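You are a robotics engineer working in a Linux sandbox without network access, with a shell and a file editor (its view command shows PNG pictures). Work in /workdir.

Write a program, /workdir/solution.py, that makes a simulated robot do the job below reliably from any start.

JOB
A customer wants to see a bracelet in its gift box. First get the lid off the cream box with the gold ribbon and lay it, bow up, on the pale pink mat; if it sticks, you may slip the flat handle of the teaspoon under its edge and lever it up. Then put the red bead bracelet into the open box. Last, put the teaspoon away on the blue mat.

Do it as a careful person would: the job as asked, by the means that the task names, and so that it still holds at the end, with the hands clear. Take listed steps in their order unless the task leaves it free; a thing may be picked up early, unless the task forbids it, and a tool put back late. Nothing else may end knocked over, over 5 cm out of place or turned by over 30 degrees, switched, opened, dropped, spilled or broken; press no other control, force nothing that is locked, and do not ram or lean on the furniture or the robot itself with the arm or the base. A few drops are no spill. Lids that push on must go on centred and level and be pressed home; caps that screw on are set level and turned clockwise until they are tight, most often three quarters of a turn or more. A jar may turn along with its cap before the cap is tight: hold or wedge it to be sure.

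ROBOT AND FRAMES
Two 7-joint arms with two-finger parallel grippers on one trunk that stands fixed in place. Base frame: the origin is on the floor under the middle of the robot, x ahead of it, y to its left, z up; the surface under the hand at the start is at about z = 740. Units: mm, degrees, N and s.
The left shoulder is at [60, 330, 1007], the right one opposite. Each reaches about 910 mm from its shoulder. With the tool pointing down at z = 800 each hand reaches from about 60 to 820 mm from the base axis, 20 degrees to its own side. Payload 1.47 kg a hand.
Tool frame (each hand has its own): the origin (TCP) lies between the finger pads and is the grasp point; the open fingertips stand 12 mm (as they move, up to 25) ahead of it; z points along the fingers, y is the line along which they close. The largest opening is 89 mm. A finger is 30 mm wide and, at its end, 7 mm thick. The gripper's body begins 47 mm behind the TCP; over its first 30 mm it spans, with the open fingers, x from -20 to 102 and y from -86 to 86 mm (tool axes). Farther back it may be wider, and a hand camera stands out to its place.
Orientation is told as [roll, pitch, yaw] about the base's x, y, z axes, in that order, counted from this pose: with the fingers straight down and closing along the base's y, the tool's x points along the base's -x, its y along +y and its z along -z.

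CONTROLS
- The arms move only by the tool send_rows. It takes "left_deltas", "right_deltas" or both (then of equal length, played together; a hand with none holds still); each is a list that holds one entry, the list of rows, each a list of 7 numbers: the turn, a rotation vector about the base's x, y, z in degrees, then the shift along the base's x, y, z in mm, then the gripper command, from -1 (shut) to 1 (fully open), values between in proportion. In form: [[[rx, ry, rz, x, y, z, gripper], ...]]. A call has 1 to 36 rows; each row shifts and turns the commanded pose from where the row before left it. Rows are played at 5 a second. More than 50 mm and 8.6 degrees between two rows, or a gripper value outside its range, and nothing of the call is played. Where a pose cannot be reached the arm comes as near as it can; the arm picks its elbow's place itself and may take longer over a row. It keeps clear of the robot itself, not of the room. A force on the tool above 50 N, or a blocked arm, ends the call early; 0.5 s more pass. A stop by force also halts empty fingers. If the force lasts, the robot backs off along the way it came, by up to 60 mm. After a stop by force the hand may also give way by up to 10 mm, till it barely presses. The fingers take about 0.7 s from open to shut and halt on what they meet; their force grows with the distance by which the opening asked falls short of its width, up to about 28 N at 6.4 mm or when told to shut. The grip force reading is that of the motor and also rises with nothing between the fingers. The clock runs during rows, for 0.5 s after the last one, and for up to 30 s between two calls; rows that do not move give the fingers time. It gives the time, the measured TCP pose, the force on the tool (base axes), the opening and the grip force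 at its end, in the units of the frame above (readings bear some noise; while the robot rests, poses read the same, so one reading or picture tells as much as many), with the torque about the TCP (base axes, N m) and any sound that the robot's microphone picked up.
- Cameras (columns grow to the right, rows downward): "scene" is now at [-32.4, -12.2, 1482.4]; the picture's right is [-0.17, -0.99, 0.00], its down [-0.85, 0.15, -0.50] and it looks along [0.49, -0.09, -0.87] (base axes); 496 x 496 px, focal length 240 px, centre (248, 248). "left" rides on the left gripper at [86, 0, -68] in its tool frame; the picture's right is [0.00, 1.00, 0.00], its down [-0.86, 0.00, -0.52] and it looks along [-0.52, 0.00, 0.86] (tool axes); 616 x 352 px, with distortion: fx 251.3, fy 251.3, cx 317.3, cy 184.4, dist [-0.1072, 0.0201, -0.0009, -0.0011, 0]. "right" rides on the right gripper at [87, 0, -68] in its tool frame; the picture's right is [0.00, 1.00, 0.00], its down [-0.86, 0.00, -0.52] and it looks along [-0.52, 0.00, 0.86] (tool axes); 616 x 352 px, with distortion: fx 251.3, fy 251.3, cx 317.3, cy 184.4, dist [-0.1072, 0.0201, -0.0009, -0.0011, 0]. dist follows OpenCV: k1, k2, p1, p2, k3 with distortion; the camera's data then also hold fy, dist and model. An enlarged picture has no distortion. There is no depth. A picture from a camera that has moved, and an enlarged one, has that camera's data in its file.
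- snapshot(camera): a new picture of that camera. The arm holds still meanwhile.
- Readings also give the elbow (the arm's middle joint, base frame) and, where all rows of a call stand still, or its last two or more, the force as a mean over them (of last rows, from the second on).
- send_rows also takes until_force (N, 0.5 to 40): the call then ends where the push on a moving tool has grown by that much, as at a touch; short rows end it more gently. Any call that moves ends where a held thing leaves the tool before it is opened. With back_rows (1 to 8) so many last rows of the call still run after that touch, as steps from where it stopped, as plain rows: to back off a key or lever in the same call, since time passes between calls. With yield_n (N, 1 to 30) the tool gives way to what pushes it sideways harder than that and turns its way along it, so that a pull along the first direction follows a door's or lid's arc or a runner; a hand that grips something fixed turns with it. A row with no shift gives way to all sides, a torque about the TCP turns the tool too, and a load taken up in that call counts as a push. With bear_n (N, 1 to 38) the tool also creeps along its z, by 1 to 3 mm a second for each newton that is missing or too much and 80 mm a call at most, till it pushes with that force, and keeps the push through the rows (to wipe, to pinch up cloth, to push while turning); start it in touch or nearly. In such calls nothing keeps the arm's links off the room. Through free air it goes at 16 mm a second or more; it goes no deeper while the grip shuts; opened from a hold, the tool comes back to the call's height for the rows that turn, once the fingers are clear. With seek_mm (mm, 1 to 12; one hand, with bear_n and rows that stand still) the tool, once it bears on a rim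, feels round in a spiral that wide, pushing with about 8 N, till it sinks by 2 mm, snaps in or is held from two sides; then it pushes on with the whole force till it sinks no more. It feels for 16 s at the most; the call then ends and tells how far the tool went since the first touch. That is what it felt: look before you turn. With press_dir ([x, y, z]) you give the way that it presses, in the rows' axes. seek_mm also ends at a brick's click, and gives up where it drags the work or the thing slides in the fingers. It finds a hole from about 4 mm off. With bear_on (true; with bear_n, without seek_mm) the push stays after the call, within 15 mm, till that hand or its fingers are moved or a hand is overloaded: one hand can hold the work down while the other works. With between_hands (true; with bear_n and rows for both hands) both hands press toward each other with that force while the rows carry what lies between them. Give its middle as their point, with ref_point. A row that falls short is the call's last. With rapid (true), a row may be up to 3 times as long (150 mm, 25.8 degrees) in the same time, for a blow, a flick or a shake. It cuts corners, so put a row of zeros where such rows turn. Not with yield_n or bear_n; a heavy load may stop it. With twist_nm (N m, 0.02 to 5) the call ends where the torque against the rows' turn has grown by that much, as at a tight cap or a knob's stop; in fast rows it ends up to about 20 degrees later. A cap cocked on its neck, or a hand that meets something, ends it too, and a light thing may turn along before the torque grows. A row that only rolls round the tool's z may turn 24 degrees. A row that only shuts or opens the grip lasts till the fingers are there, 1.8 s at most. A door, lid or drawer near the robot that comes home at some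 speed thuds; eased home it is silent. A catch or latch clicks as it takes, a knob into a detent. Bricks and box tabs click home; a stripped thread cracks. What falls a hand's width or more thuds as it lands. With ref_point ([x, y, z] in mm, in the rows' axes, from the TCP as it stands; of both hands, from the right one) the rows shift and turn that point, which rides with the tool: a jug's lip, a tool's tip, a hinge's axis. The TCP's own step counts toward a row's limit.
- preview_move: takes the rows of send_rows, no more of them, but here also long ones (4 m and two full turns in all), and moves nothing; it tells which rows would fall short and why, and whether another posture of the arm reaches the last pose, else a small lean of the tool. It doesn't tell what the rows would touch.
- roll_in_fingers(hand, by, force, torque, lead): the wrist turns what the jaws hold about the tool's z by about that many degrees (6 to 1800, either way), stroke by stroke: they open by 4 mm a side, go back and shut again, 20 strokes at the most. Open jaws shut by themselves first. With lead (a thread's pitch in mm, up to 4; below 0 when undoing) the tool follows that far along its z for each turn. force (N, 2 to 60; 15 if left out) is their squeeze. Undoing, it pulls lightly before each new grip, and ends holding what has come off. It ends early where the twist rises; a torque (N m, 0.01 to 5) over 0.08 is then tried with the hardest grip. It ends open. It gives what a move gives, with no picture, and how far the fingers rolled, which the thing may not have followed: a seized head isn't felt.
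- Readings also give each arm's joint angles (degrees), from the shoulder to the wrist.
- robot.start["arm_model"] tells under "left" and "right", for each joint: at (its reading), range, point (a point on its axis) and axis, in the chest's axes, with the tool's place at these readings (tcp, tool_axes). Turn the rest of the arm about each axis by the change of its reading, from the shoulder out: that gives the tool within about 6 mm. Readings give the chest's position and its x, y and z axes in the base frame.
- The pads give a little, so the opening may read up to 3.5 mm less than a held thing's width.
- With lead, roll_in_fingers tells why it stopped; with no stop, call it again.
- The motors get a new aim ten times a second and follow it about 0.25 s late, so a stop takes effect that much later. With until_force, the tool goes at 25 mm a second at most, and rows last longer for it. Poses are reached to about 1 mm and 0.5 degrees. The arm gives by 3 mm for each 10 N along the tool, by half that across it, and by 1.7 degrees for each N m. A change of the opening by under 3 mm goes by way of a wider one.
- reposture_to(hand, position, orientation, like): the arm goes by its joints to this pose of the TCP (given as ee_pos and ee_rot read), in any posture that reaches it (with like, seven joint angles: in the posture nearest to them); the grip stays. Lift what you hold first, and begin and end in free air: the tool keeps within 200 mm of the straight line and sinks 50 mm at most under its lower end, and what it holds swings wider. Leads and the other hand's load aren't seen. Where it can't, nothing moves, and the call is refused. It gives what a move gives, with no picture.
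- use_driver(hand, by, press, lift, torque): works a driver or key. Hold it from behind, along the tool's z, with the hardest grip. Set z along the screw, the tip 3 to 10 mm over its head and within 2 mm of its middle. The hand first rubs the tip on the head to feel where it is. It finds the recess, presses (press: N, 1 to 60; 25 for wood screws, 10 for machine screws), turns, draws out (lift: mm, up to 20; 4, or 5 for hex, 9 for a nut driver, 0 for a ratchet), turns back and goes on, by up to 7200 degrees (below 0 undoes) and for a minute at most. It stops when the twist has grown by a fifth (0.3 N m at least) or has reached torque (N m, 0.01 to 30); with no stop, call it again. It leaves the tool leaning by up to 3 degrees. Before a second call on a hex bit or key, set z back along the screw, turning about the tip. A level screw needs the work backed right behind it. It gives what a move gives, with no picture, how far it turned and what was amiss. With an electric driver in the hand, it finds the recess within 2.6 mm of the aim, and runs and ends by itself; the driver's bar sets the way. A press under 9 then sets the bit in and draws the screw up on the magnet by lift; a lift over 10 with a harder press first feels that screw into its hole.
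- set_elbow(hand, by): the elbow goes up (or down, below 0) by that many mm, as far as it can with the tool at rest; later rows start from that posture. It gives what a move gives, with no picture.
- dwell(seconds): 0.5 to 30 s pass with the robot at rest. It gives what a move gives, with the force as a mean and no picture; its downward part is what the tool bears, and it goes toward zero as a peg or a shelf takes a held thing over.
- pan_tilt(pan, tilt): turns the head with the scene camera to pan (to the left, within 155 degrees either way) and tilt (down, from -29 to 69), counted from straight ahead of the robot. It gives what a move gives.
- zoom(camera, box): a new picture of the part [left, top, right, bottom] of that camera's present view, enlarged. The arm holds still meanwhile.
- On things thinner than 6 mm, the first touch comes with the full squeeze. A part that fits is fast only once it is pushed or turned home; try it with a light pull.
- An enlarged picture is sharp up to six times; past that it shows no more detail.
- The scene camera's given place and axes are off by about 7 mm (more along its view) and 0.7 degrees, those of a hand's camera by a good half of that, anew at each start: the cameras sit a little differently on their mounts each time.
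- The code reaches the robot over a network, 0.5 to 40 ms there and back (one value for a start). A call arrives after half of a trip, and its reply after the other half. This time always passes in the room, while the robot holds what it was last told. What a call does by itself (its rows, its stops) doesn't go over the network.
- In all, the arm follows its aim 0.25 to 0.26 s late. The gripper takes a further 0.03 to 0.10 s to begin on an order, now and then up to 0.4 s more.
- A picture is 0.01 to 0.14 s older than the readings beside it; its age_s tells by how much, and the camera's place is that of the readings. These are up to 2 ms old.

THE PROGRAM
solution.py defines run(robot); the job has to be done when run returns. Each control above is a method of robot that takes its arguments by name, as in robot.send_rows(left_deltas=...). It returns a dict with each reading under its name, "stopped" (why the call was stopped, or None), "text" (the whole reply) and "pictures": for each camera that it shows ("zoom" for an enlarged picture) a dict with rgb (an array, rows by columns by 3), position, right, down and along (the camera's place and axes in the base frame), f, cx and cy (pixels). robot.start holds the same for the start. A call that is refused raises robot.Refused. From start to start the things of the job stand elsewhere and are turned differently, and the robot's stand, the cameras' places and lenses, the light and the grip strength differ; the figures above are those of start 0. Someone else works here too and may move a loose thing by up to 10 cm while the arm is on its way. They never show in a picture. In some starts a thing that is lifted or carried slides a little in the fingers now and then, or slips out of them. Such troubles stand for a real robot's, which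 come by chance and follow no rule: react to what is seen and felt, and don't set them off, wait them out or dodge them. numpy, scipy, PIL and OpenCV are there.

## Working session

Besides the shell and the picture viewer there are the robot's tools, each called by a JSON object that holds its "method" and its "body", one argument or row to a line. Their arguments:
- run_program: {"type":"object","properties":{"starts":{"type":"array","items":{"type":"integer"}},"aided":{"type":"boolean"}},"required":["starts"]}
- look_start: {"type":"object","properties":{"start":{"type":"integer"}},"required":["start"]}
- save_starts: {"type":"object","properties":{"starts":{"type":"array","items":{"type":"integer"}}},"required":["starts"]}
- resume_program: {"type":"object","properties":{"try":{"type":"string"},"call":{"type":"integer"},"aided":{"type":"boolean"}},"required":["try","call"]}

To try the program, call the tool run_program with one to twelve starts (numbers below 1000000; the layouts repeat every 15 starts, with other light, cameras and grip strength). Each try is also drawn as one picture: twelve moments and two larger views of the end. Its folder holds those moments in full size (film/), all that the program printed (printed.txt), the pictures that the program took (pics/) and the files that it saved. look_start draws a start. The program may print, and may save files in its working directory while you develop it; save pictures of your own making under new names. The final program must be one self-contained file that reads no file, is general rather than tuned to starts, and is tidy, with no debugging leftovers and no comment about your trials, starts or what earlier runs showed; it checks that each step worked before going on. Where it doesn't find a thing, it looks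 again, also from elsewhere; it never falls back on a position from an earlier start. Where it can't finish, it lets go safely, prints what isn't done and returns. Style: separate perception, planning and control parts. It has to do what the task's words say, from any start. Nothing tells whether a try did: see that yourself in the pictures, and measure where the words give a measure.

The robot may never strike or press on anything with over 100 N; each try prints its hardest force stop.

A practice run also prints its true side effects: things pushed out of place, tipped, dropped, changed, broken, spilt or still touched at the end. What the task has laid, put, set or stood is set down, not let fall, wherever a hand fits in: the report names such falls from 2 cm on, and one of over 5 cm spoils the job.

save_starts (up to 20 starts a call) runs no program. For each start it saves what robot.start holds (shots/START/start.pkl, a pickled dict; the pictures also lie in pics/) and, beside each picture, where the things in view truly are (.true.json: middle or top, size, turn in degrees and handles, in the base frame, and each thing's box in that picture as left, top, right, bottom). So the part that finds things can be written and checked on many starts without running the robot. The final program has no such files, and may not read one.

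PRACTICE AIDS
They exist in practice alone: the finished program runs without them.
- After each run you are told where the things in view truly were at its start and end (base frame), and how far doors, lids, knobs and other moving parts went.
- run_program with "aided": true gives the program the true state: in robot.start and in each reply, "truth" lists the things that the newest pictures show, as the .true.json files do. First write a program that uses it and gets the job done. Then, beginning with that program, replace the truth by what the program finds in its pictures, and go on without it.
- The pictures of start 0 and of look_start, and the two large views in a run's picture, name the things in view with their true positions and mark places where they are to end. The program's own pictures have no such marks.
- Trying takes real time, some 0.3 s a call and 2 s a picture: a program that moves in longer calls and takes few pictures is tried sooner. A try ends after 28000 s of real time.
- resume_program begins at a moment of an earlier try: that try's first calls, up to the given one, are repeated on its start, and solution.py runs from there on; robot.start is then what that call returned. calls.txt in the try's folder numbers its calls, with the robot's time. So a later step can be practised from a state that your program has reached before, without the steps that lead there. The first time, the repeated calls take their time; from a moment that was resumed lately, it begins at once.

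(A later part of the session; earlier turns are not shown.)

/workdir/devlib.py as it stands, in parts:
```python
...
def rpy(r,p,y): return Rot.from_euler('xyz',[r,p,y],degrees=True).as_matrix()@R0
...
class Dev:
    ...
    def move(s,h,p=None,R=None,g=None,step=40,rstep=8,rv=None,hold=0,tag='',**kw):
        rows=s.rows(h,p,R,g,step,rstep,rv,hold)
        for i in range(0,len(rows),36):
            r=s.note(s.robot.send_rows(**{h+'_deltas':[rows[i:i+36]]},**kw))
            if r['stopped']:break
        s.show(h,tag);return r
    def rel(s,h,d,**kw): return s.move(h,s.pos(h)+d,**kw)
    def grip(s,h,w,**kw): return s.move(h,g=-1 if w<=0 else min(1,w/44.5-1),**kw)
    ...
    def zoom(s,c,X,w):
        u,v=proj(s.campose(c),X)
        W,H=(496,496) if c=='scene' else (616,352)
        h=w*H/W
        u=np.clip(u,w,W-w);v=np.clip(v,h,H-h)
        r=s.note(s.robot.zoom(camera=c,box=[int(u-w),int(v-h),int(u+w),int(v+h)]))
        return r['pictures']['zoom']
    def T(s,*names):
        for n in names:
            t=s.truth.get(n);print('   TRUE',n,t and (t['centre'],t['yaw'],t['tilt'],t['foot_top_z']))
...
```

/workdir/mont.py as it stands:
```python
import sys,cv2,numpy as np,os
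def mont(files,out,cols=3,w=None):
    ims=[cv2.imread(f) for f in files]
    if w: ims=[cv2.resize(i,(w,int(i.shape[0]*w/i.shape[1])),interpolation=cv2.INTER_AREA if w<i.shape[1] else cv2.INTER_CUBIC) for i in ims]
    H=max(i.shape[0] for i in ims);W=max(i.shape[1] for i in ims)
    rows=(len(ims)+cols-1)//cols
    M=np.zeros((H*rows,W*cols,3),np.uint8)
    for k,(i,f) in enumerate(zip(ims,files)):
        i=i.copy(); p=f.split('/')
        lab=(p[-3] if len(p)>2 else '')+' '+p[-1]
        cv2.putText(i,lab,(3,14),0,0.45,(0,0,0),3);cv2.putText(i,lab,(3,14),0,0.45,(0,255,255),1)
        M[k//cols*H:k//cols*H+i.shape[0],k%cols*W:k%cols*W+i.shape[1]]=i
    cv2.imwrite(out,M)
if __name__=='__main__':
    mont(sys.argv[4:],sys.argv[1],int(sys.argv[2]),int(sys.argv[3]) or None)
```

View /workdir/pics/m.png

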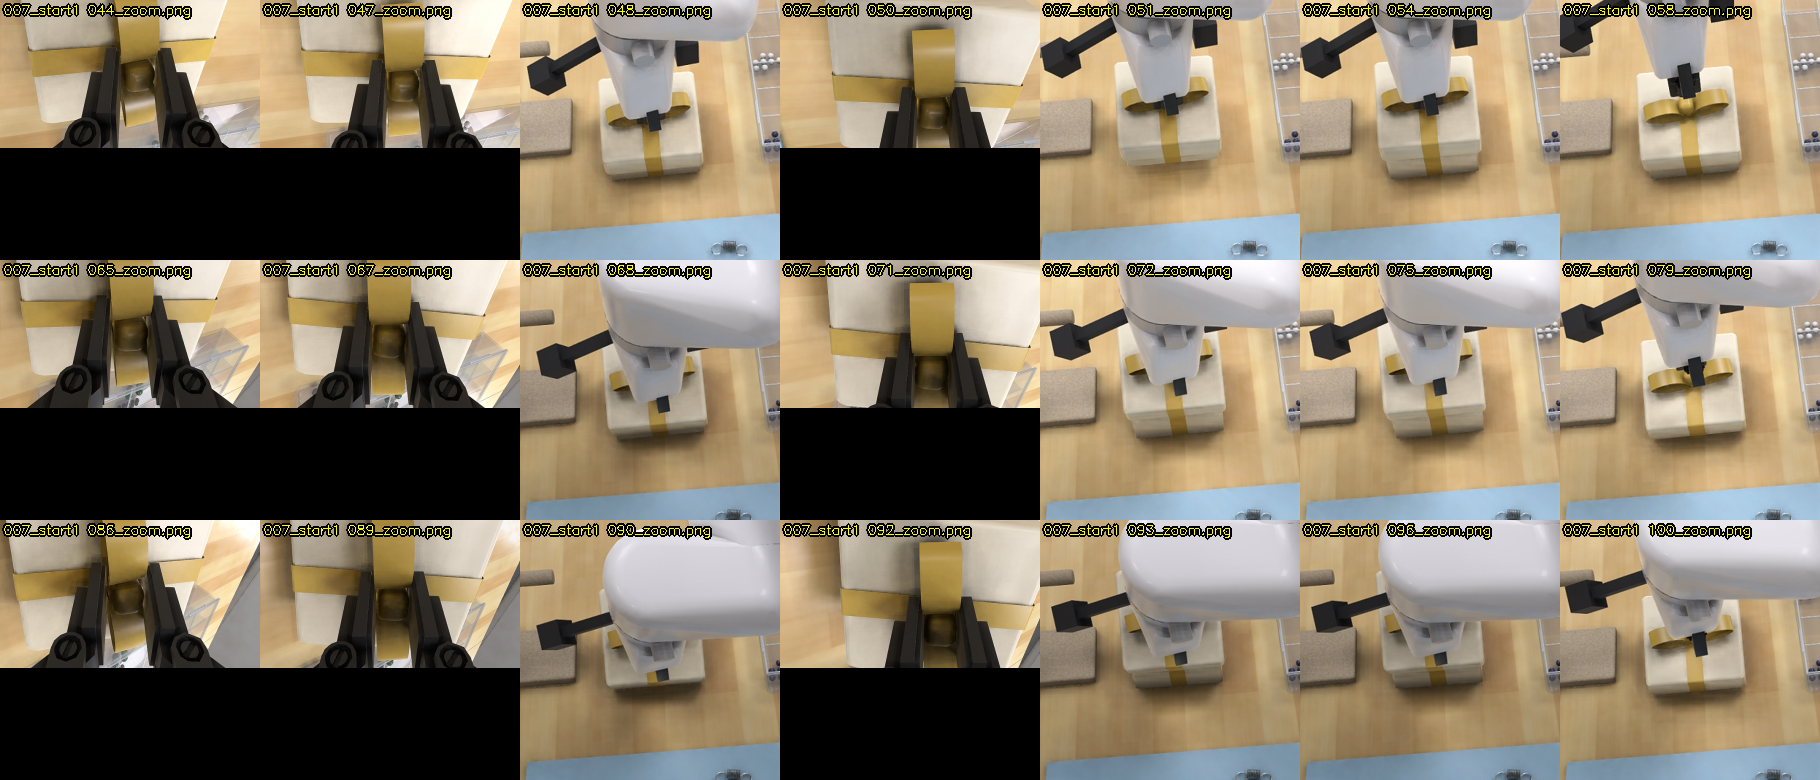

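```bash
cd /workdir; cat >> devlib.py <<'EOF'
def tip(w): return np.interp(w,[0,15,30,45,60,75,89],[24.4,25.1,24.8,23.5,21.1,17.2,12.2])
def frame(az,al,be,sgn=1):
    c=np.array([np.cos(np.radians(az)),np.sin(np.radians(az)),0]);n=np.array([-c[1],c[0],0]);Z=np.array([0,0,1.])
    a,b=np.radians([al,be])
    z=np.cos(b)*(np.sin(a)*c-np.cos(a)*Z)+np.sin(b)*n
    y=sgn*(np.cos(a)*c+np.sin(a)*Z)
    return np.array([np.cross(y,z),y,z]).T,c
def counter():
    import os
    try:
        n=int(open('/workdir/counter').read());open('/workdir/counter','w').write(str(n+1));return n
    except Exception as e:
        print('no counter',e,os.getcwd());return 0
EOF
echo 0 > counter; chmod 666 counter
cat > exp.py <<'EOF'
def run(robot):
    d=Dev(robot)
    al,z1=[(25,-12),(33,-22),(40,-33)][counter()%3]
    B=np.array(d.truth['box lid']['centre'])
    d.move('left',[B[0]-120,B[1]+350,1000],rpy(0,0,60))
    R,c=frame(0,al,0);a=np.radians(al)
    yh=np.array([np.cos(a),np.sin(a)]);zh=np.array([np.sin(a),-np.cos(a)])
    N=np.array([-54.5 if z1>-29 else -51,z1]);far=np.array([5.5,19])@yh+4;w=far-N@yh
    t=yh*(far-w/2)+zh*(N@zh-tip(w))
    P=np.array([B[0],B[1],785])+c*t[0]+[0,0,t[1]]
    print('CASE',al,z1,w,P)
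    z=R[:,2]
    d.move('right',P-z*90,R,g=1);d.move('right',P-z*25,R);d.move('right',P-z*25,R);d.move('right',P,R,step=5);d.move('right',P,R,step=5)
    d.zoom('right',B+[0,0,20],200);d.T('box lid','gift box')
    d.grip('right',w-2.5)
    d.zoom('right',B+[0,0,20],200);d.T('box lid','gift box')
    for dz in (10,10,20):
        d.rel('right',[0,0,dz],step=4)
        d.zoom('right',B+[0,0,20],200);d.T('box lid','gift box')
    d.robot.dwell(seconds=10)
    d.zoom('right',B+[0,0,20],200);d.T('box lid','gift box')
EOF
cat devlib.py exp.py > solution.py
cat > last.sh <<'EOF'
#!/bin/bash
# usage: last.sh n cols width  -> prints printed.txt of last n runs, montage of zooms
cd /workdir
R=$(ls -d runs/*|tail -$1)
for P in $R; do echo "=== $P"; cut -c1-${4:-150} $P/printed.txt; done
F=""; for P in $R; do F="$F $(ls $P/pics/*zoom.png 2>/dev/null)"; done
python3 mont.py pics/m.png $2 $3 $F
EOF
chmod +x last.sh
```

```text
(no output)
```

{"method": "run_program", "body": {
  "starts": [16,31,46],
  "aided": true
}}

```text
start 16: the program ran to its end; ended at 26 s after 17 calls; force stops 0; side effects: gift box lid is still touched; picture: runs/008_start16/film.png
truly, at the start (base frame, mm): box lid middle [590.0, 50.0, 782.0], turned 90.0 degrees; pink bead mat middle [388.0, -348.0, 742.0], turned 88.0 degrees; red stock bracelet middle [453.0, 275.0, 744.0], turned -56.0 degrees; gift box middle [590.0, 50.0, 761.0], turned 90.0 degrees; bead spoon middle [270.0, 277.0, 747.0], turned 7.0 degrees; blue bead mat middle [358.0, 18.0, 742.0], turned 89.0 degrees; spring bead stopper middle [396.0, -77.0, 749.0], turned 45.0 degrees; spring bead stopper middle [437.0, -24.0, 749.0], turned 80.0 degrees; purple bracelet middle [630.0, 245.0, 852.0],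 turned 90.0 degrees; long ruler middle [320.0, 18.0, 745.0], turned 95.0 degrees; far bead box lid middle [679.0, -160.0, 778.0], turned to -0.0 degrees (shut 0.0, open 115.0); bracelet arm middle [630.0, 220.0, 810.0], turned 90.0 degrees; far bead box middle [679.0, -159.0, 758.0], turned 90.0 degrees; teal jar cap middle [600.0, 400.0, 809.0], turned 90.0 degrees; measuring jug middle [460.0, 490.0, 812.0], turned 30.0 degrees; teal bead jar middle [600.0, 400.0, 776.0], turned 90.0 degrees
truly, at the end (base frame, mm): box lid middle [590.0, 50.0, 821.0], turned 90.0 degrees; pink bead mat middle [388.0, -348.0, 742.0], turned 88.0 degrees; red stock bracelet middle [453.0, 275.0, 744.0], turned -56.0 degrees; gift box middle [590.0, 50.0, 761.0], turned 90.0 degrees; bead spoon middle [270.0, 277.0, 747.0], turned 7.0 degrees; blue bead mat middle [358.0, 18.0, 742.0], turned 89.0 degrees; spring bead stopper middle [437.0, -24.0, 749.0], turned 80.0 degrees; bracelet arm middle [630.0, 220.0, 810.0], turned 90.0 degrees; purple bracelet middle [630.0, 245.0, 852.0], turned 90.0 degrees; measuring jug middle [460.0, 490.0, 812.0], turned 30.0 degrees; spring bead stopper middle [396.0, -77.0, 749.0], turned 45.0 degrees; teal jar cap middle [600.0, 400.0, 809.0], turned 90.0 degrees; far bead box lid middle [679.0, -160.0, 778.0], turned to -0.0 degrees (shut 0.0, open 115.0); coral jar cap middle [615.0, 475.0, 809.0], turned 90.0 degrees; far bead box middle [679.0, -159.0, 758.0], turned 90.0 degrees; long ruler middle [320.0, 18.0, 745.0], turned 95.0 degrees
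truly, parts that move: far bead box lid turns from 0 (shut) to 115 (open) degrees: -0 at the start, -0 to -0 on the way, -0 at the end; cleaner lid turns from 0 (shut) to 100 (open) degrees: -0 at the start, -0 to -0 on the way, -0 at the end
 left t 2.9 [470.6, 400.6, 999.5] [-0.3, -0.1, 59.8] F [0.4, 0.9, -0.5] M [0.02, 0.05, 0.02] w 88.9 gf 0.0 q [  48.  -20.  -52.  123.  -16.   70. -116.] []
CASE 40 -33 80.70646673992229 [560.2  50.  789.6]
 right t 6.2 [502.4, 51.1, 859.2] [40.2, 0.1, -89.7] F [-1.0, -0.1, 0.0] M [0.03, -0.06, -0.02] w 88.6 gf 0.1 q [ 46.  19.  -1. 120. -70.  29.  16.] []
 right t 7.2 [544.8, 50.0, 809.1] [40.0, -0.2, -90.2] F [0.3, -0.6, -0.4] M [0.03, 0.02, -0.01] w 88.6 gf 0.0 q [ 45.  30.  -3. 112. -75.  25.  19.] []
 right t 7.9 [544.7, 49.8, 809.4] [40.1, -0.2, -90.2] F [0.1, 0.6, -0.1] M [0.03, -0.03, 0.0] w 88.6 gf 0.0 q [ 45.  30.  -3. 112. -75.  25.  19.] []
 right t 9.6 [559.1, 49.0, 788.2] [39.7, 0.1, -89.9] F [-0.4, -0.5, -0.8] M [-0.02, 0.03, -0.02] w 88.6 gf 0.0 q [ 44.  34.  -4. 109. -77.  23.  21.] []
 right t 10.3 [560.1, 50.2, 789.4] [40.1, 0.0, -89.9] F [0.0, 0.0, 0.0] M [-0.05, 0.01, -0.02] w 88.6 gf 0.1 q [ 44.  34.  -4. 109. -78.  23.  21.] []
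   TRUE box lid ([590.0, 50.0, 782.0], 90.0, 0, [756.0, 808.0])
   TRUE gift box ([590.0, 50.0, 761.0], 90.0, 0, [740.0, 782.0])
 right t 11.3 [559.9, 50.1, 789.9] [40.1, 0.0, -90.0] F [-0.2, -0.2, -0.3] M [0.01, -0.05, 0.0] w 81.2 gf 7.3 q [ 44.  34.  -4. 109. -78.  23.  21.] []
   TRUE box lid ([590.0, 50.0, 782.0], 90.0, 0, [756.0, 808.0])
   TRUE gift box ([590.0, 50.0, 761.0], 90.0, 0, [740.0, 782.0])
 right t 12.4 [559.9, 50.0, 798.8] [40.1, 0.0, -90.0] F [0.0, 0.0, -0.5] M [-0.03, 0.0, -0.04] w 81.2 gf 7.6 q [ 44.  33.  -4. 109. -76.  24.  19.] []
   TRUE box lid ([590.0, 50.0, 791.0], 90.0, 0, [764.0, 817.0])
   TRUE gift box ([590.0, 50.0, 761.0], 90.0, 0, [740.0, 782.0])
 right t 13.5 [560.1, 49.8, 808.5] [40.1, 0.0, -90.0] F [-0.4, 0.3, -0.1] M [0.01, -0.01, 0.0] w 81.2 gf 7.6 q [ 43.  31.  -3. 110. -75.  24.  18.] []
   TRUE box lid ([590.0, 50.0, 800.0], 90.0, 0, [774.0, 826.0])
   TRUE gift box ([590.0, 50.0, 761.0], 90.0, 0, [740.0, 782.0])
 right t 15.0 [559.7, 49.8, 828.9] [40.0, 0.0, -89.9] F [0.6, -0.8, -0.8] M [0.0, 0.04, 0.0] w 81.2 gf 6.7 q [ 43.  29.  -2. 111. -72.  25.  14.] []
   TRUE box lid ([590.0, 50.0, 821.0], 90.0, 0, [795.0, 847.0])
   TRUE gift box ([590.0, 50.0, 761.0], 90.0, 0, [740.0, 782.0])
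   TRUE box lid ([590.0, 50.0, 821.0], 90.0, 0, [795.0, 847.0])
   TRUE gift box ([590.0, 50.0, 761.0], 90.0, 0, [740.0, 782.0])

start 31: the program ran to its end; ended at 25 s after 17 calls; force stops 0; side effects: none; picture: runs/008_start31/film.png
truly, at the start (base frame, mm): box lid middle [590.0, 50.0, 782.0], turned 90.0 degrees; pink bead mat middle [388.0, -348.0, 742.0], turned 88.0 degrees; red stock bracelet middle [453.0, 275.0, 744.0], turned -56.0 degrees; gift box middle [590.0, 50.0, 761.0], turned 90.0 degrees; bead spoon middle [270.0, 277.0, 747.0], turned 7.0 degrees; blue bead mat middle [358.0, 18.0, 742.0], turned 89.0 degrees; spring bead stopper middle [396.0, -77.0, 749.0], turned 45.0 degrees; spring bead stopper middle [437.0, -24.0, 749.0], turned 80.0 degrees; long ruler middle [320.0, 18.0, 745.0], turned 95.0 degrees; far bead box lid middle [679.0, -160.0, 778.0], turned to -0.0 degrees (shut 0.0, open 115.0); purple bracelet middle [630.0, 245.0, 852.0], turned 90.0 degrees; far bead box middle [679.0, -159.0, 758.0], turned 90.0 degrees; short ruler middle [300.0, -336.0, 745.0], turned 88.0 degrees; measuring jug middle [460.0, 490.0, 812.0], turned 30.0 degrees; teal jar cap middle [600.0, 400.0, 809.0], turned 90.0 degrees; bracelet arm middle [630.0, 220.0, 810.0], turned 90.0 degrees
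truly, at the end (base frame, mm): box lid middle [591.0, 50.0, 782.0], turned 90.0 degrees; pink bead mat middle [388.0, -348.0, 742.0], turned 88.0 degrees; red stock bracelet middle [453.0, 275.0, 744.0], turned -56.0 degrees; gift box middle [590.0, 50.0, 761.0], turned 90.0 degrees; bead spoon middle [270.0, 277.0, 747.0], turned 7.0 degrees; blue bead mat middle [358.0, 18.0, 742.0], turned 89.0 degrees; navy blue bead middle [567.0, -80.0, 748.0], turned 22.0 degrees; navy blue bead middle [577.0, -81.0, 748.0], turned -20.0 degrees; navy blue bead middle [567.0, -91.0, 748.0], turned 138.0 degrees; navy blue bead middle [577.0, -91.0, 748.0], turned -68.0 degrees; spring bead stopper middle [437.0, -24.0, 749.0], turned 80.0 degrees; navy blue bead middle [588.0, -91.0, 748.0], turned -70.0 degrees; navy blue bead middle [567.0, -101.0, 748.0], turned -62.0 degrees; navy blue bead middle [577.0, -101.0, 748.0], turned -55.0 degrees; navy blue bead middle [588.0, -101.0, 748.0], turned 129.0 degrees; navy blue bead middle [567.0, -111.0, 748.0], turned -102.0 degrees
truly, parts that move: far bead box lid turns from 0 (shut) to 115 (open) degrees: -0 at the start, -0 to -0 on the way, -0 at the end; cleaner lid turns from 0 (shut) to 100 (open) degrees: -0 at the start, -0 to -0 on the way, -0 at the end
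 left t 2.1 [468.3, 400.4, 999.6] [0.0, 0.1, 60.3] F [-0.6, 0.4, -0.1] M [-0.01, -0.03, 0.02] w 88.9 gf 0.1 q [  43.  -18.  -48.  124.  -14.   69. -118.] []
CASE 25 -12 71.47963333616067 [560.2  50.  804.5]
 right t 5.2 [522.2, 50.6, 885.3] [25.0, 0.2, -90.1] F [-0.4, -0.1, 0.0] M [0.02, -0.02, -0.01] w 88.7 gf 0.1 q [ 50.  19.  -7. 113. -28.  32. -25.] []
 right t 6.1 [549.6, 48.6, 827.3] [25.1, -0.1, -89.9] F [0.6, 0.0, 1.2] M [-0.04, 0.01, -0.01] w 88.7 gf 0.0 q [ 48.  29.  -8. 109. -29.  26. -24.] []
 right t 6.8 [549.8, 50.6, 826.7] [25.1, -0.1, -89.9] F [1.0, -0.7, 0.4] M [-0.01, 0.01, 0.0] w 88.7 gf 0.1 q [ 48.  29.  -8. 109. -29.  26. -24.] []
 right t 8.3 [560.8, 50.6, 804.8] [24.6, -0.1, -90.0] F [0.4, 0.3, 0.5] M [-0.02, -0.01, 0.01] w 88.7 gf 0.1 q [ 47.  33.  -8. 107. -29.  24. -24.] []
 right t 9.0 [559.7, 50.4, 804.6] [25.1, -0.1, -90.0] F [0.4, 0.1, 0.6] M [-0.01, 0.0, 0.03] w 88.7 gf 0.1 q [ 47.  33.  -9. 107. -30.  24. -23.] []
   TRUE box lid ([590.0, 50.0, 782.0], 90.0, 0, [756.0, 808.0])
   TRUE gift box ([590.0, 50.0, 761.0], 90.0, 0, [740.0, 782.0])
 right t 10.4 [560.1, 50.3, 805.7] [25.1, -0.1, -90.0] F [1.5, -0.1, 3.2] M [0.03, 0.04, 0.02] w 70.2 gf 3.0 q [ 47.  32.  -8. 107. -30.  24. -24.] []
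   TRUE box lid ([590.0, 50.0, 782.0], 90.0, 0, [756.0, 808.0])
   TRUE gift box ([590.0, 50.0, 761.0], 90.0, 0, [740.0, 782.0])
 right t 11.6 [559.6, 50.0, 810.8] [25.2, -0.1, -90.0] F [-0.9, -0.3, 1.0] M [-0.04, 0.02, -0.01] w 68.8 gf 0.0 q [ 47.  32.  -8. 108. -30.  25. -24.] ['stopped in row 3 (right hand): the held thing left the tool; the commanded pose is now the measured one']
   TRUE box lid ([591.0, 50.0, 782.0], 90.0, 0, [756.0, 808.0])
   TRUE gift box ([590.0, 50.0, 761.0], 90.0, 0, [740.0, 782.0])
 right t 12.7 [559.3, 50.3, 821.1] [25.1, -0.1, -90.0] F [0.3, 0.4, -0.4] M [0.02, 0.02, 0.0] w 68.8 gf 0.1 q [ 47.  31.  -8. 108. -29.  26. -24.] []
   TRUE box lid ([591.0, 50.0, 782.0], 90.0, 0, [756.0, 808.0])
   TRUE gift box ([590.0, 50.0, 761.0], 90.0, 0, [740.0, 782.0])
 right t 14.2 [559.8, 49.6, 841.3] [25.2, -0.1, -90.0] F [0.3, 0.8, 0.0] M [0.01, -0.02, 0.02] w 68.8 gf 0.1 q [ 46.  28.  -7. 107. -28.  28. -26.] []
   TRUE box lid ([591.0, 50.0, 782.0], 90.0, 0, [756.0, 808.0])
   TRUE gift box ([590.0, 50.0, 761.0], 90.0, 0, [740.0, 782.0])
   TRUE box lid ([591.0, 50.0, 782.0], 90.0, 0, [756.0, 808.0])
   TRUE gift box ([590.0, 50.0, 761.0], 90.0, 0, [740.0, 782.0])

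start 46: the program ran to its end; ended at 24 s after 17 calls; force stops 0; side effects: none; picture: runs/008_start46/film.png
truly, at the start (base frame, mm): box lid middle [590.0, 50.0, 782.0], turned 90.0 degrees; pink bead mat middle [388.0, -348.0, 742.0], turned 89.0 degrees; red stock bracelet middle [453.0, 275.0, 744.0], turned -56.0 degrees; gift box middle [590.0, 50.0, 761.0], turned 90.0 degrees; bead spoon middle [270.0, 277.0, 747.0], turned 7.0 degrees; blue bead mat middle [358.0, 18.0, 742.0], turned 89.0 degrees; spring bead stopper middle [396.0, -77.0, 749.0], turned 45.0 degrees; spring bead stopper middle [437.0, -24.0, 749.0], turned 80.0 degrees; far bead box lid middle [679.0, -160.0, 778.0], turned to -0.0 degrees (shut 0.0, open 115.0); long ruler middle [320.0, 18.0, 745.0], turned 95.0 degrees; short ruler middle [300.0, -335.0, 745.0], turned 88.0 degrees; purple bracelet middle [630.0, 245.0, 852.0], turned 90.0 degrees; far bead box middle [679.0, -159.0, 758.0], turned 90.0 degrees; teal jar cap middle [600.0, 400.0, 809.0], turned 90.0 degrees; measuring jug middle [460.0, 490.0, 812.0], turned 30.0 degrees; near bead box lid middle [707.0, -348.0, 778.0], turned to -0.0 degrees (shut 0.0, open 115.0)
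truly, at the end (base frame, mm): box lid middle [590.0, 51.0, 782.0], turned 90.0 degrees; pink bead mat middle [388.0, -348.0, 742.0], turned 89.0 degrees; red stock bracelet middle [453.0, 275.0, 744.0], turned -56.0 degrees; gift box middle [590.0, 50.0, 761.0], turned 90.0 degrees; bead spoon middle [270.0, 277.0, 747.0], turned 7.0 degrees; blue bead mat middle [358.0, 18.0, 742.0], turned 89.0 degrees; navy blue bead middle [567.0, -80.0, 748.0], turned 22.0 degrees; navy blue bead middle [577.0, -81.0, 748.0], turned -20.0 degrees; spring bead stopper middle [437.0, -24.0, 749.0], turned 80.0 degrees; navy blue bead middle [567.0, -91.0, 748.0], turned 138.0 degrees; navy blue bead middle [577.0, -91.0, 748.0], turned -68.0 degrees; navy blue bead middle [588.0, -91.0, 748.0], turned -70.0 degrees; navy blue bead middle [567.0, -100.0, 748.0], turned -62.0 degrees; navy blue bead middle [577.0, -101.0, 748.0], turned -55.0 degrees; navy blue bead middle [588.0, -101.0, 748.0], turned 129.0 degrees; navy blue bead middle [567.0, -111.0, 748.0], turned -102.0 degrees
truly, parts that move: far bead box lid turns from 0 (shut) to 115 (open) degrees: -0 at the start, -0 to -0 on the way, -0 at the end; near bead box lid turns from 0 (shut) to 115 (open) degrees: -0 at the start, -0 to -0 on the way, -0 at the end; cleaner lid turns from 0 (shut) to 100 (open) degrees: -0 at the start, -0 to -0 on the way, -0 at the end
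 left t 2.1 [471.1, 399.7, 1000.8] [-0.3, 0.2, 60.2] F [-0.2, 0.2, 0.5] M [0.02, -0.04, -0.01] w 88.8 gf 0.1 q [  19.  -13.  -26.  123.   -6.   68. -125.] []
CASE 33 -22 76.65043451234155 [558.6  50.  797.8]
 right t 5.0 [510.6, 49.6, 873.7] [32.8, 0.1, -90.1] F [0.4, -0.3, 0.1] M [0.0, 0.0, 0.04] w 88.8 gf 0.1 q [ 91.  26. -49. 121. -15.  19. -28.] []
 right t 5.9 [544.1, 49.4, 818.3] [33.2, -0.2, -90.0] F [0.3, 0.5, 0.1] M [-0.05, -0.01, 0.01] w 88.8 gf 0.0 q [ 80.  36. -41. 116. -11.  13. -30.] []
 right t 6.6 [545.0, 49.9, 819.2] [32.9, 0.2, -89.8] F [-0.7, 0.2, -0.6] M [-0.01, 0.01, -0.02] w 88.8 gf 0.2 q [ 79.  35. -40. 116. -11.  12. -31.] []
 right t 8.3 [558.7, 50.3, 797.9] [33.0, 0.2, -89.9] F [0.1, 0.6, -0.8] M [0.0, -0.03, -0.03] w 88.8 gf 0.0 q [ 75.  39. -37. 114. -10.  11. -32.] []
 right t 9.0 [558.4, 50.1, 797.7] [32.8, -0.3, -90.4] F [0.3, -0.2, 0.1] M [0.02, -0.03, -0.02] w 88.8 gf 0.0 q [ 76.  39. -38. 113. -10.  12. -31.] []
   TRUE box lid ([590.0, 50.0, 782.0], 90.0, 0, [756.0, 808.0])
   TRUE gift box ([590.0, 50.0, 761.0], 90.0, 0, [740.0, 782.0])
 right t 9.9 [558.6, 50.3, 798.4] [32.8, -0.3, -90.4] F [0.7, 0.6, 1.1] M [0.01, 0.02, 0.02] w 76.1 gf 4.4 q [ 76.  39. -38. 113. -10.  12. -31.] []
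   TRUE box lid ([590.0, 50.0, 782.0], 90.0, 0, [756.0, 808.0])
   TRUE gift box ([590.0, 50.0, 761.0], 90.0, 0, [740.0, 782.0])
 right t 11.2 [557.3, 50.7, 804.4] [32.8, -0.3, -90.4] F [-0.9, 0.1, 0.6] M [-0.01, 0.01, 0.02] w 74.0 gf 0.1 q [ 76.  38. -38. 113. -10.  12. -31.] ['stopped in row 3 (right hand): the held thing left the tool; the commanded pose is now the measured one']
   TRUE box lid ([590.0, 51.0, 782.0], 90.0, 0, [756.0, 808.0])
   TRUE gift box ([590.0, 50.0, 761.0], 90.0, 0, [740.0, 782.0])
 right t 12.3 [557.4, 50.3, 814.4] [32.9, -0.3, -90.4] F [0.6, 0.1, 1.1] M [-0.02, -0.02, 0.01] w 74.0 gf 0.1 q [ 77.  37. -38. 114. -10.  14. -31.] []
   TRUE box lid ([590.0, 51.0, 782.0], 90.0, 0, [756.0, 808.0])
   TRUE gift box ([590.0, 50.0, 761.0], 90.0, 0, [740.0, 782.0])
 right t 13.8 [557.2, 50.5, 834.7] [32.9, -0.3, -90.4] F [0.2, 1.0, 0.4] M [0.02, -0.04, -0.01] w 74.0 gf 0.0 q [ 77.  34. -39. 114. -11.  16. -32.] []
   TRUE box lid ([590.0, 51.0, 782.0], 90.0, 0, [756.0, 808.0])
   TRUE gift box ([590.0, 50.0, 761.0], 90.0, 0, [740.0, 782.0])
   TRUE box lid ([590.0, 51.0, 782.0], 90.0, 0, [756.0, 808.0])
   TRUE gift box ([590.0, 50.0, 761.0], 90.0, 0, [740.0, 782.0])
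```

```bash
cd /workdir; ./last.sh 3 6 300 130 | grep -E "===|CASE|TRUE|counter|gf [1-9]"
```

```text
=== runs/008_start16
CASE 40 -33 80.70646673992229 [560.2  50.  789.6]
   TRUE box lid ([590.0, 50.0, 782.0], 90.0, 0, [756.0, 808.0])
   TRUE gift box ([590.0, 50.0, 761.0], 90.0, 0, [740.0, 782.0])
 right t 11.3 [559.9, 50.1, 789.9] [40.1, 0.0, -90.0] F [-0.2, -0.2, -0.3] M [0.01, -0.05, 0.0] w 81.2 gf 7.3 q [ 44.  34.  -4. 10
   TRUE box lid ([590.0, 50.0, 782.0], 90.0, 0, [756.0, 808.0])
   TRUE gift box ([590.0, 50.0, 761.0], 90.0, 0, [740.0, 782.0])
 right t 12.4 [559.9, 50.0, 798.8] [40.1, 0.0, -90.0] F [0.0, 0.0, -0.5] M [-0.03, 0.0, -0.04] w 81.2 gf 7.6 q [ 44.  33.  -4. 109
   TRUE box lid ([590.0, 50.0, 791.0], 90.0, 0, [764.0, 817.0])
   TRUE gift box ([590.0, 50.0, 761.0], 90.0, 0, [740.0, 782.0])
 right t 13.5 [560.1, 49.8, 808.5] [40.1, 0.0, -90.0] F [-0.4, 0.3, -0.1] M [0.01, -0.01, 0.0] w 81.2 gf 7.6 q [ 43.  31.  -3. 110
   TRUE box lid ([590.0, 50.0, 800.0], 90.0, 0, [774.0, 826.0])
   TRUE gift box ([590.0, 50.0, 761.0], 90.0, 0, [740.0, 782.0])
 right t 15.0 [559.7, 49.8, 828.9] [40.0, 0.0, -89.9] F [0.6, -0.8, -0.8] M [0.0, 0.04, 0.0] w 81.2 gf 6.7 q [ 43.  29.  -2. 111. 
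   TRUE box lid ([590.0, 50.0, 821.0], 90.0, 0, [795.0, 847.0])
   TRUE gift box ([590.0, 50.0, 761.0], 90.0, 0, [740.0, 782.0])
   TRUE box lid ([590.0, 50.0, 821.0], 90.0, 0, [795.0, 847.0])
   TRUE gift box ([590.0, 50.0, 761.0], 90.0, 0, [740.0, 782.0])
=== runs/008_start31
CASE 25 -12 71.47963333616067 [560.2  50.  804.5]
   TRUE box lid ([590.0, 50.0, 782.0], 90.0, 0, [756.0, 808.0])
   TRUE gift box ([590.0, 50.0, 761.0], 90.0, 0, [740.0, 782.0])
 right t 10.4 [560.1, 50.3, 805.7] [25.1, -0.1, -90.0] F [1.5, -0.1, 3.2] M [0.03, 0.04, 0.02] w 70.2 gf 3.0 q [ 47.  32.  -8. 107
   TRUE box lid ([590.0, 50.0, 782.0], 90.0, 0, [756.0, 808.0])
   TRUE gift box ([590.0, 50.0, 761.0], 90.0, 0, [740.0, 782.0])
   TRUE box lid ([591.0, 50.0, 782.0], 90.0, 0, [756.0, 808.0])
   TRUE gift box ([590.0, 50.0, 761.0], 90.0, 0, [740.0, 782.0])
   TRUE box lid ([591.0, 50.0, 782.0], 90.0, 0, [756.0, 808.0])
   TRUE gift box ([590.0, 50.0, 761.0], 90.0, 0, [740.0, 782.0])
   TRUE box lid ([591.0, 50.0, 782.0], 90.0, 0, [756.0, 808.0])
   TRUE gift box ([590.0, 50.0, 761.0], 90.0, 0, [740.0, 782.0])
   TRUE box lid ([591.0, 50.0, 782.0], 90.0, 0, [756.0, 808.0])
   TRUE gift box ([590.0, 50.0, 761.0], 90.0, 0, [740.0, 782.0])
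=== runs/008_start46
CASE 33 -22 76.65043451234155 [558.6  50.  797.8]
   TRUE box lid ([590.0, 50.0, 782.0], 90.0, 0, [756.0, 808.0])
   TRUE gift box ([590.0, 50.0, 761.0], 90.0, 0, [740.0, 782.0])
 right t 9.9 [558.6, 50.3, 798.4] [32.8, -0.3, -90.4] F [0.7, 0.6, 1.1] M [0.01, 0.02, 0.02] w 76.1 gf 4.4 q [ 76.  39. -38. 113. 
   TRUE box lid ([590.0, 50.0, 782.0], 90.0, 0, [756.0, 808.0])
   TRUE gift box ([590.0, 50.0, 761.0], 90.0, 0, [740.0, 782.0])
   TRUE box lid ([590.0, 51.0, 782.0], 90.0, 0, [756.0, 808.0])
   TRUE gift box ([590.0, 50.0, 761.0], 90.0, 0, [740.0, 782.0])
   TRUE box lid ([590.0, 51.0, 782.0], 90.0, 0, [756.0, 808.0])
   TRUE gift box ([590.0, 50.0, 761.0], 90.0, 0, [740.0, 782.0])
   TRUE box lid ([590.0, 51.0, 782.0], 90.0, 0, [756.0, 808.0])
   TRUE gift box ([590.0, 50.0, 761.0], 90.0, 0, [740.0, 782.0])
   TRUE box lid ([590.0, 51.0, 782.0], 90.0, 0, [756.0, 808.0])
   TRUE gift box ([590.0, 50.0, 761.0], 90.0, 0, [740.0, 782.0])
```

```bash
cd /workdir; cat > exp.py <<'EOF'
def run(robot):
    d=Dev(robot)
    d.g['right']=78.2/44.5-1
    B=np.array([590,50,740.])
    d.rel('right',[0,0,0],tag='start')
    R,c=frame(0,40,0)
    d.rel('right',[-110,0,0],step=20)
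    R2,c=frame(-50,40,0)
    d.move('right',[400,-280,790],R2,step=25,rstep=5)
    d.zoom('scene',[400,-280,790],40);d.T('box lid')
    d.rel('right',[0,0,-25],step=2,until_force=2)
    d.zoom('right',[420,-300,770],200);d.T('box lid')
    d.grip('right',89)
    d.zoom('right',[420,-300,770],200);d.T('box lid')
    d.rel('right',-c*20+[0,0,3],step=5)
    d.rel('right',-c*20+[0,0,100])
    d.zoom('scene',[400,-280,790],40);d.T('box lid')
    d.zoom('scene',B,30)
    d.move('left',[540,50,880],rpy(0,0,0));d.zoom('left',B,100)
    P=np.array([453,275,744.])
    d.move('left',P+[0,0,120],rpy(0,0,0));d.zoom('left',P,100)
    d.move('left',P+[0,33,60],rpy(0,0,0),g=30/44.5-1)
    d.move('left',P+[0,33,23],rpy(0,0,0),step=8);d.zoom('left',P,160)
    d.grip('left',0);d.zoom('left',P,160);d.T('red stock bracelet')
    d.rel('left',[0,0,30],step=10);d.zoom('left',P,160);d.T('red stock bracelet')
    d.rel('left',[0,0,60],step=10);d.zoom('left',P+[0,0,90],160);d.T('red stock bracelet')
    d.zoom('scene',P+[0,0,90],30)
EOF
cat devlib.py exp.py > solution.py; tail -3 runs/008_start16/calls.txt
```

```text
15 15.1 s zoom
16 25.6 s dwell
17 25.6 s zoom
```

{"method": "resume_program", "body": {
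  "try": "008_start16",
  "call": 17,
  "aided": true
}}

```text
start 16: the program ran to its end; ended at 51 s after 27 calls; force stops 0; side effects: stock bracelet red is still touched; picture: runs/009_start16/film.png
truly, at the start (base frame, mm): box lid middle [590.0, 50.0, 782.0], turned 90.0 degrees; pink bead mat middle [388.0, -348.0, 742.0], turned 88.0 degrees; red stock bracelet middle [453.0, 275.0, 744.0], turned -56.0 degrees; gift box middle [590.0, 50.0, 761.0], turned 90.0 degrees; bead spoon middle [270.0, 277.0, 747.0], turned 7.0 degrees; blue bead mat middle [358.0, 18.0, 742.0], turned 89.0 degrees; spring bead stopper middle [396.0, -77.0, 749.0], turned 45.0 degrees; spring bead stopper middle [437.0, -24.0, 749.0], turned 80.0 degrees; purple bracelet middle [630.0, 245.0, 852.0], turned 90.0 degrees; long ruler middle [320.0, 18.0, 745.0], turned 95.0 degrees; far bead box lid middle [679.0, -160.0, 778.0], turned to -0.0 degrees (shut 0.0, open 115.0); bracelet arm middle [630.0, 220.0, 810.0], turned 90.0 degrees; far bead box middle [679.0, -159.0, 758.0], turned 90.0 degrees; teal jar cap middle [600.0, 400.0, 809.0], turned 90.0 degrees; measuring jug middle [460.0, 490.0, 812.0], turned 30.0 degrees; teal bead jar middle [600.0, 400.0, 776.0], turned 90.0 degrees
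truly, at the end (base frame, mm): box lid middle [461.0, -153.0, 770.0], turned 78.0 degrees; pink bead mat middle [388.0, -348.0, 742.0], turned 88.0 degrees; red stock bracelet middle [454.0, 277.0, 835.0], turned -56.0 degrees; gift box middle [590.0, 50.0, 761.0], turned 90.0 degrees; bead spoon middle [270.0, 277.0, 747.0], turned 7.0 degrees; blue bead mat middle [358.0, 18.0, 742.0], turned 89.0 degrees; spring bead stopper middle [396.0, -77.0, 749.0], turned 45.0 degrees; spring bead stopper middle [437.0, -24.0, 749.0], turned 80.0 degrees; teal jar cap middle [600.0, 400.0, 809.0], turned 90.0 degrees; purple bracelet middle [630.0, 245.0, 852.0], turned 90.0 degrees; measuring jug middle [460.0, 490.0, 812.0], turned 30.0 degrees; teal bead jar middle [600.0, 400.0, 776.0], turned 90.0 degrees; long ruler middle [320.0, 18.0, 745.0], turned 95.0 degrees; bracelet arm middle [630.0, 220.0, 810.0], turned 90.0 degrees; grey bead middle [557.0, -144.0, 748.0], turned 106.0 degrees; grey bead middle [557.0, -153.0, 748.0], turned 118.0 degrees
truly, parts that move: far bead box lid turns from 0 (shut) to 115 (open) degrees: -0 at the start, -0 to -0 on the way, -0 at the end; cleaner lid turns from 0 (shut) to 100 (open) degrees: -0 at the start, -0 to -0 on the way, -0 at the end
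.01, 0.0] w 77.8 gf 0.2 q [ 45.   5.  -4. 148. -76.  38.  46.] ['stopped in row 10 (right hand): the held thing left the tool; the commanded pose is now the measured one']
   TRUE box lid ([461.0, -153.0, 770.0], 78.0, 0, [744.0, 796.0])
 right t 33.4 [420.3, -139.1, 785.3] [40.2, 0.2, -118.4] F [-0.1, -0.8, 1.4] M [0.03, 0.02, -0.03] w 77.8 gf 0.0 q [ 44.   9.  -4. 146. -79.  37.  50.] ['stopped in row 12 (right hand): the force on the tool changed by as much as was asked; the commanded pose now ']
   TRUE box lid ([461.0, -153.0, 770.0], 78.0, 0, [744.0, 796.0])
 right t 34.3 [420.4, -139.1, 785.6] [40.2, 0.2, -118.4] F [0.6, -0.1, 0.8] M [-0.02, -0.03, -0.02] w 88.7 gf 0.0 q [ 44.   8.  -4. 146. -79.  37.  50.] []
   TRUE box lid ([461.0, -153.0, 770.0], 78.0, 0, [744.0, 796.0])
 right t 35.8 [406.9, -123.3, 788.0] [40.2, 0.2, -118.4] F [-0.4, 0.4, -0.5] M [0.02, -0.02, -0.03] w 88.7 gf 0.1 q [ 46.   8.  -2. 146. -76.  39.  50.] []
 right t 37.1 [393.8, -108.4, 888.8] [40.1, 0.2, -118.4] F [0.3, 0.1, -0.7] M [-0.01, 0.01, -0.02] w 88.7 gf 0.2 q [ 48.  -9.   2. 147. -57.  49.  30.] []
   TRUE box lid ([461.0, -153.0, 770.0], 78.0, 0, [744.0, 796.0])
 left t 40.4 [538.6, 52.4, 879.5] [-0.1, 0.3, 0.1] F [-0.5, -0.1, 0.7] M [0.02, 0.01, 0.03] w 88.9 gf 0.2 q [  61.   25.  -36.  104.   17.   57. -162.] []
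 left t 42.3 [454.4, 276.7, 864.8] [0.1, -0.4, -0.2] F [-0.2, -1.1, 0.7] M [-0.01, 0.01, 0.02] w 88.9 gf 0.1 q [  58.   -8.  -50.  141.   -9.   44. -166.] []
 left t 45.4 [452.4, 307.0, 802.6] [0.0, 0.2, 0.0] F [-0.5, 0.7, 0.5] M [-0.04, 0.01, -0.01] w 29.5 gf 0.0 q [  98.  -34.  -96.  141.  -50.   48. -141.] []
 left t 46.9 [452.8, 305.8, 767.7] [0.0, 0.2, -0.1] F [0.1, -0.2, -0.1] M [0.02, 0.04, 0.0] w 29.5 gf 0.1 q [ 106.  -36. -106.  140.  -56.   43. -137.] []
 left t 48.0 [453.0, 306.0, 767.9] [-0.1, -0.2, 0.0] F [0.0, 0.0, 0.5] M [-0.05, -0.03, 0.02] w 14.3 gf 28.0 q [ 106.  -36. -106.  141.  -56.   43. -137.] []
   TRUE red stock bracelet ([453.0, 278.0, 745.0], -56.0, 0, [738.0, 751.0])
 left t 49.2 [453.8, 306.4, 798.8] [-0.1, -0.2, -0.1] F [0.0, 0.1, 0.8] M [0.01, 0.01, 0.01] w 14.3 gf 28.1 q [ 100.  -34.  -98.  141.  -50.   46. -140.] []
   TRUE red stock bracelet ([454.0, 278.0, 775.0], -56.0, 0, [769.0, 782.0])
 left t 51.0 [453.6, 305.3, 858.4] [-0.1, -0.2, 0.0] F [-0.8, 0.5, 0.3] M [-0.01, -0.02, -0.02] w 14.3 gf 27.9 q [  88.  -35.  -82.  139.  -44.   56. -144.] []
   TRUE red stock bracelet ([454.0, 277.0, 835.0], -56.0, 0, [829.0, 841.0])
```

```bash
cd /workdir; ./last.sh 1 4 460 260 | head -5
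```

```text
=== runs/009_start16
start right t 26.3 [559.8, 49.7, 829.0] [40.1, 0.0, -89.9] F [0.6, -0.3, -0.7] M [0.05, 0.01, -0.02] w 81.4 gf 7.0 q [ 43.  29.  -2. 111. -72.  25.  14.] []
 right t 28.0 [451.9, 48.6, 830.5] [40.1, 0.1, -90.0] F [1.0, -0.2, -0.1] M [0.01, 0.02, 0.01] w 81.4 gf 6.8 q [ 50.  18.   0. 126. -76.  31.  27.] []
 right t 30.4 [420.3, -140.7, 805.3] [40.2, 0.2, -118.6] F [0.8, 0.7, -0.1] M [0.03, 0.01, 0.0] w 77.8 gf 0.2 q [ 45.   5.  -4. 148. -76.  38.  46.] ['stopped in row 10 (right hand): the held thing left the tool; the commanded pose is now the measured one']
   TRUE box lid ([461.0, -153.0, 770.0], 78.0, 0, [744.0, 796.0])
```

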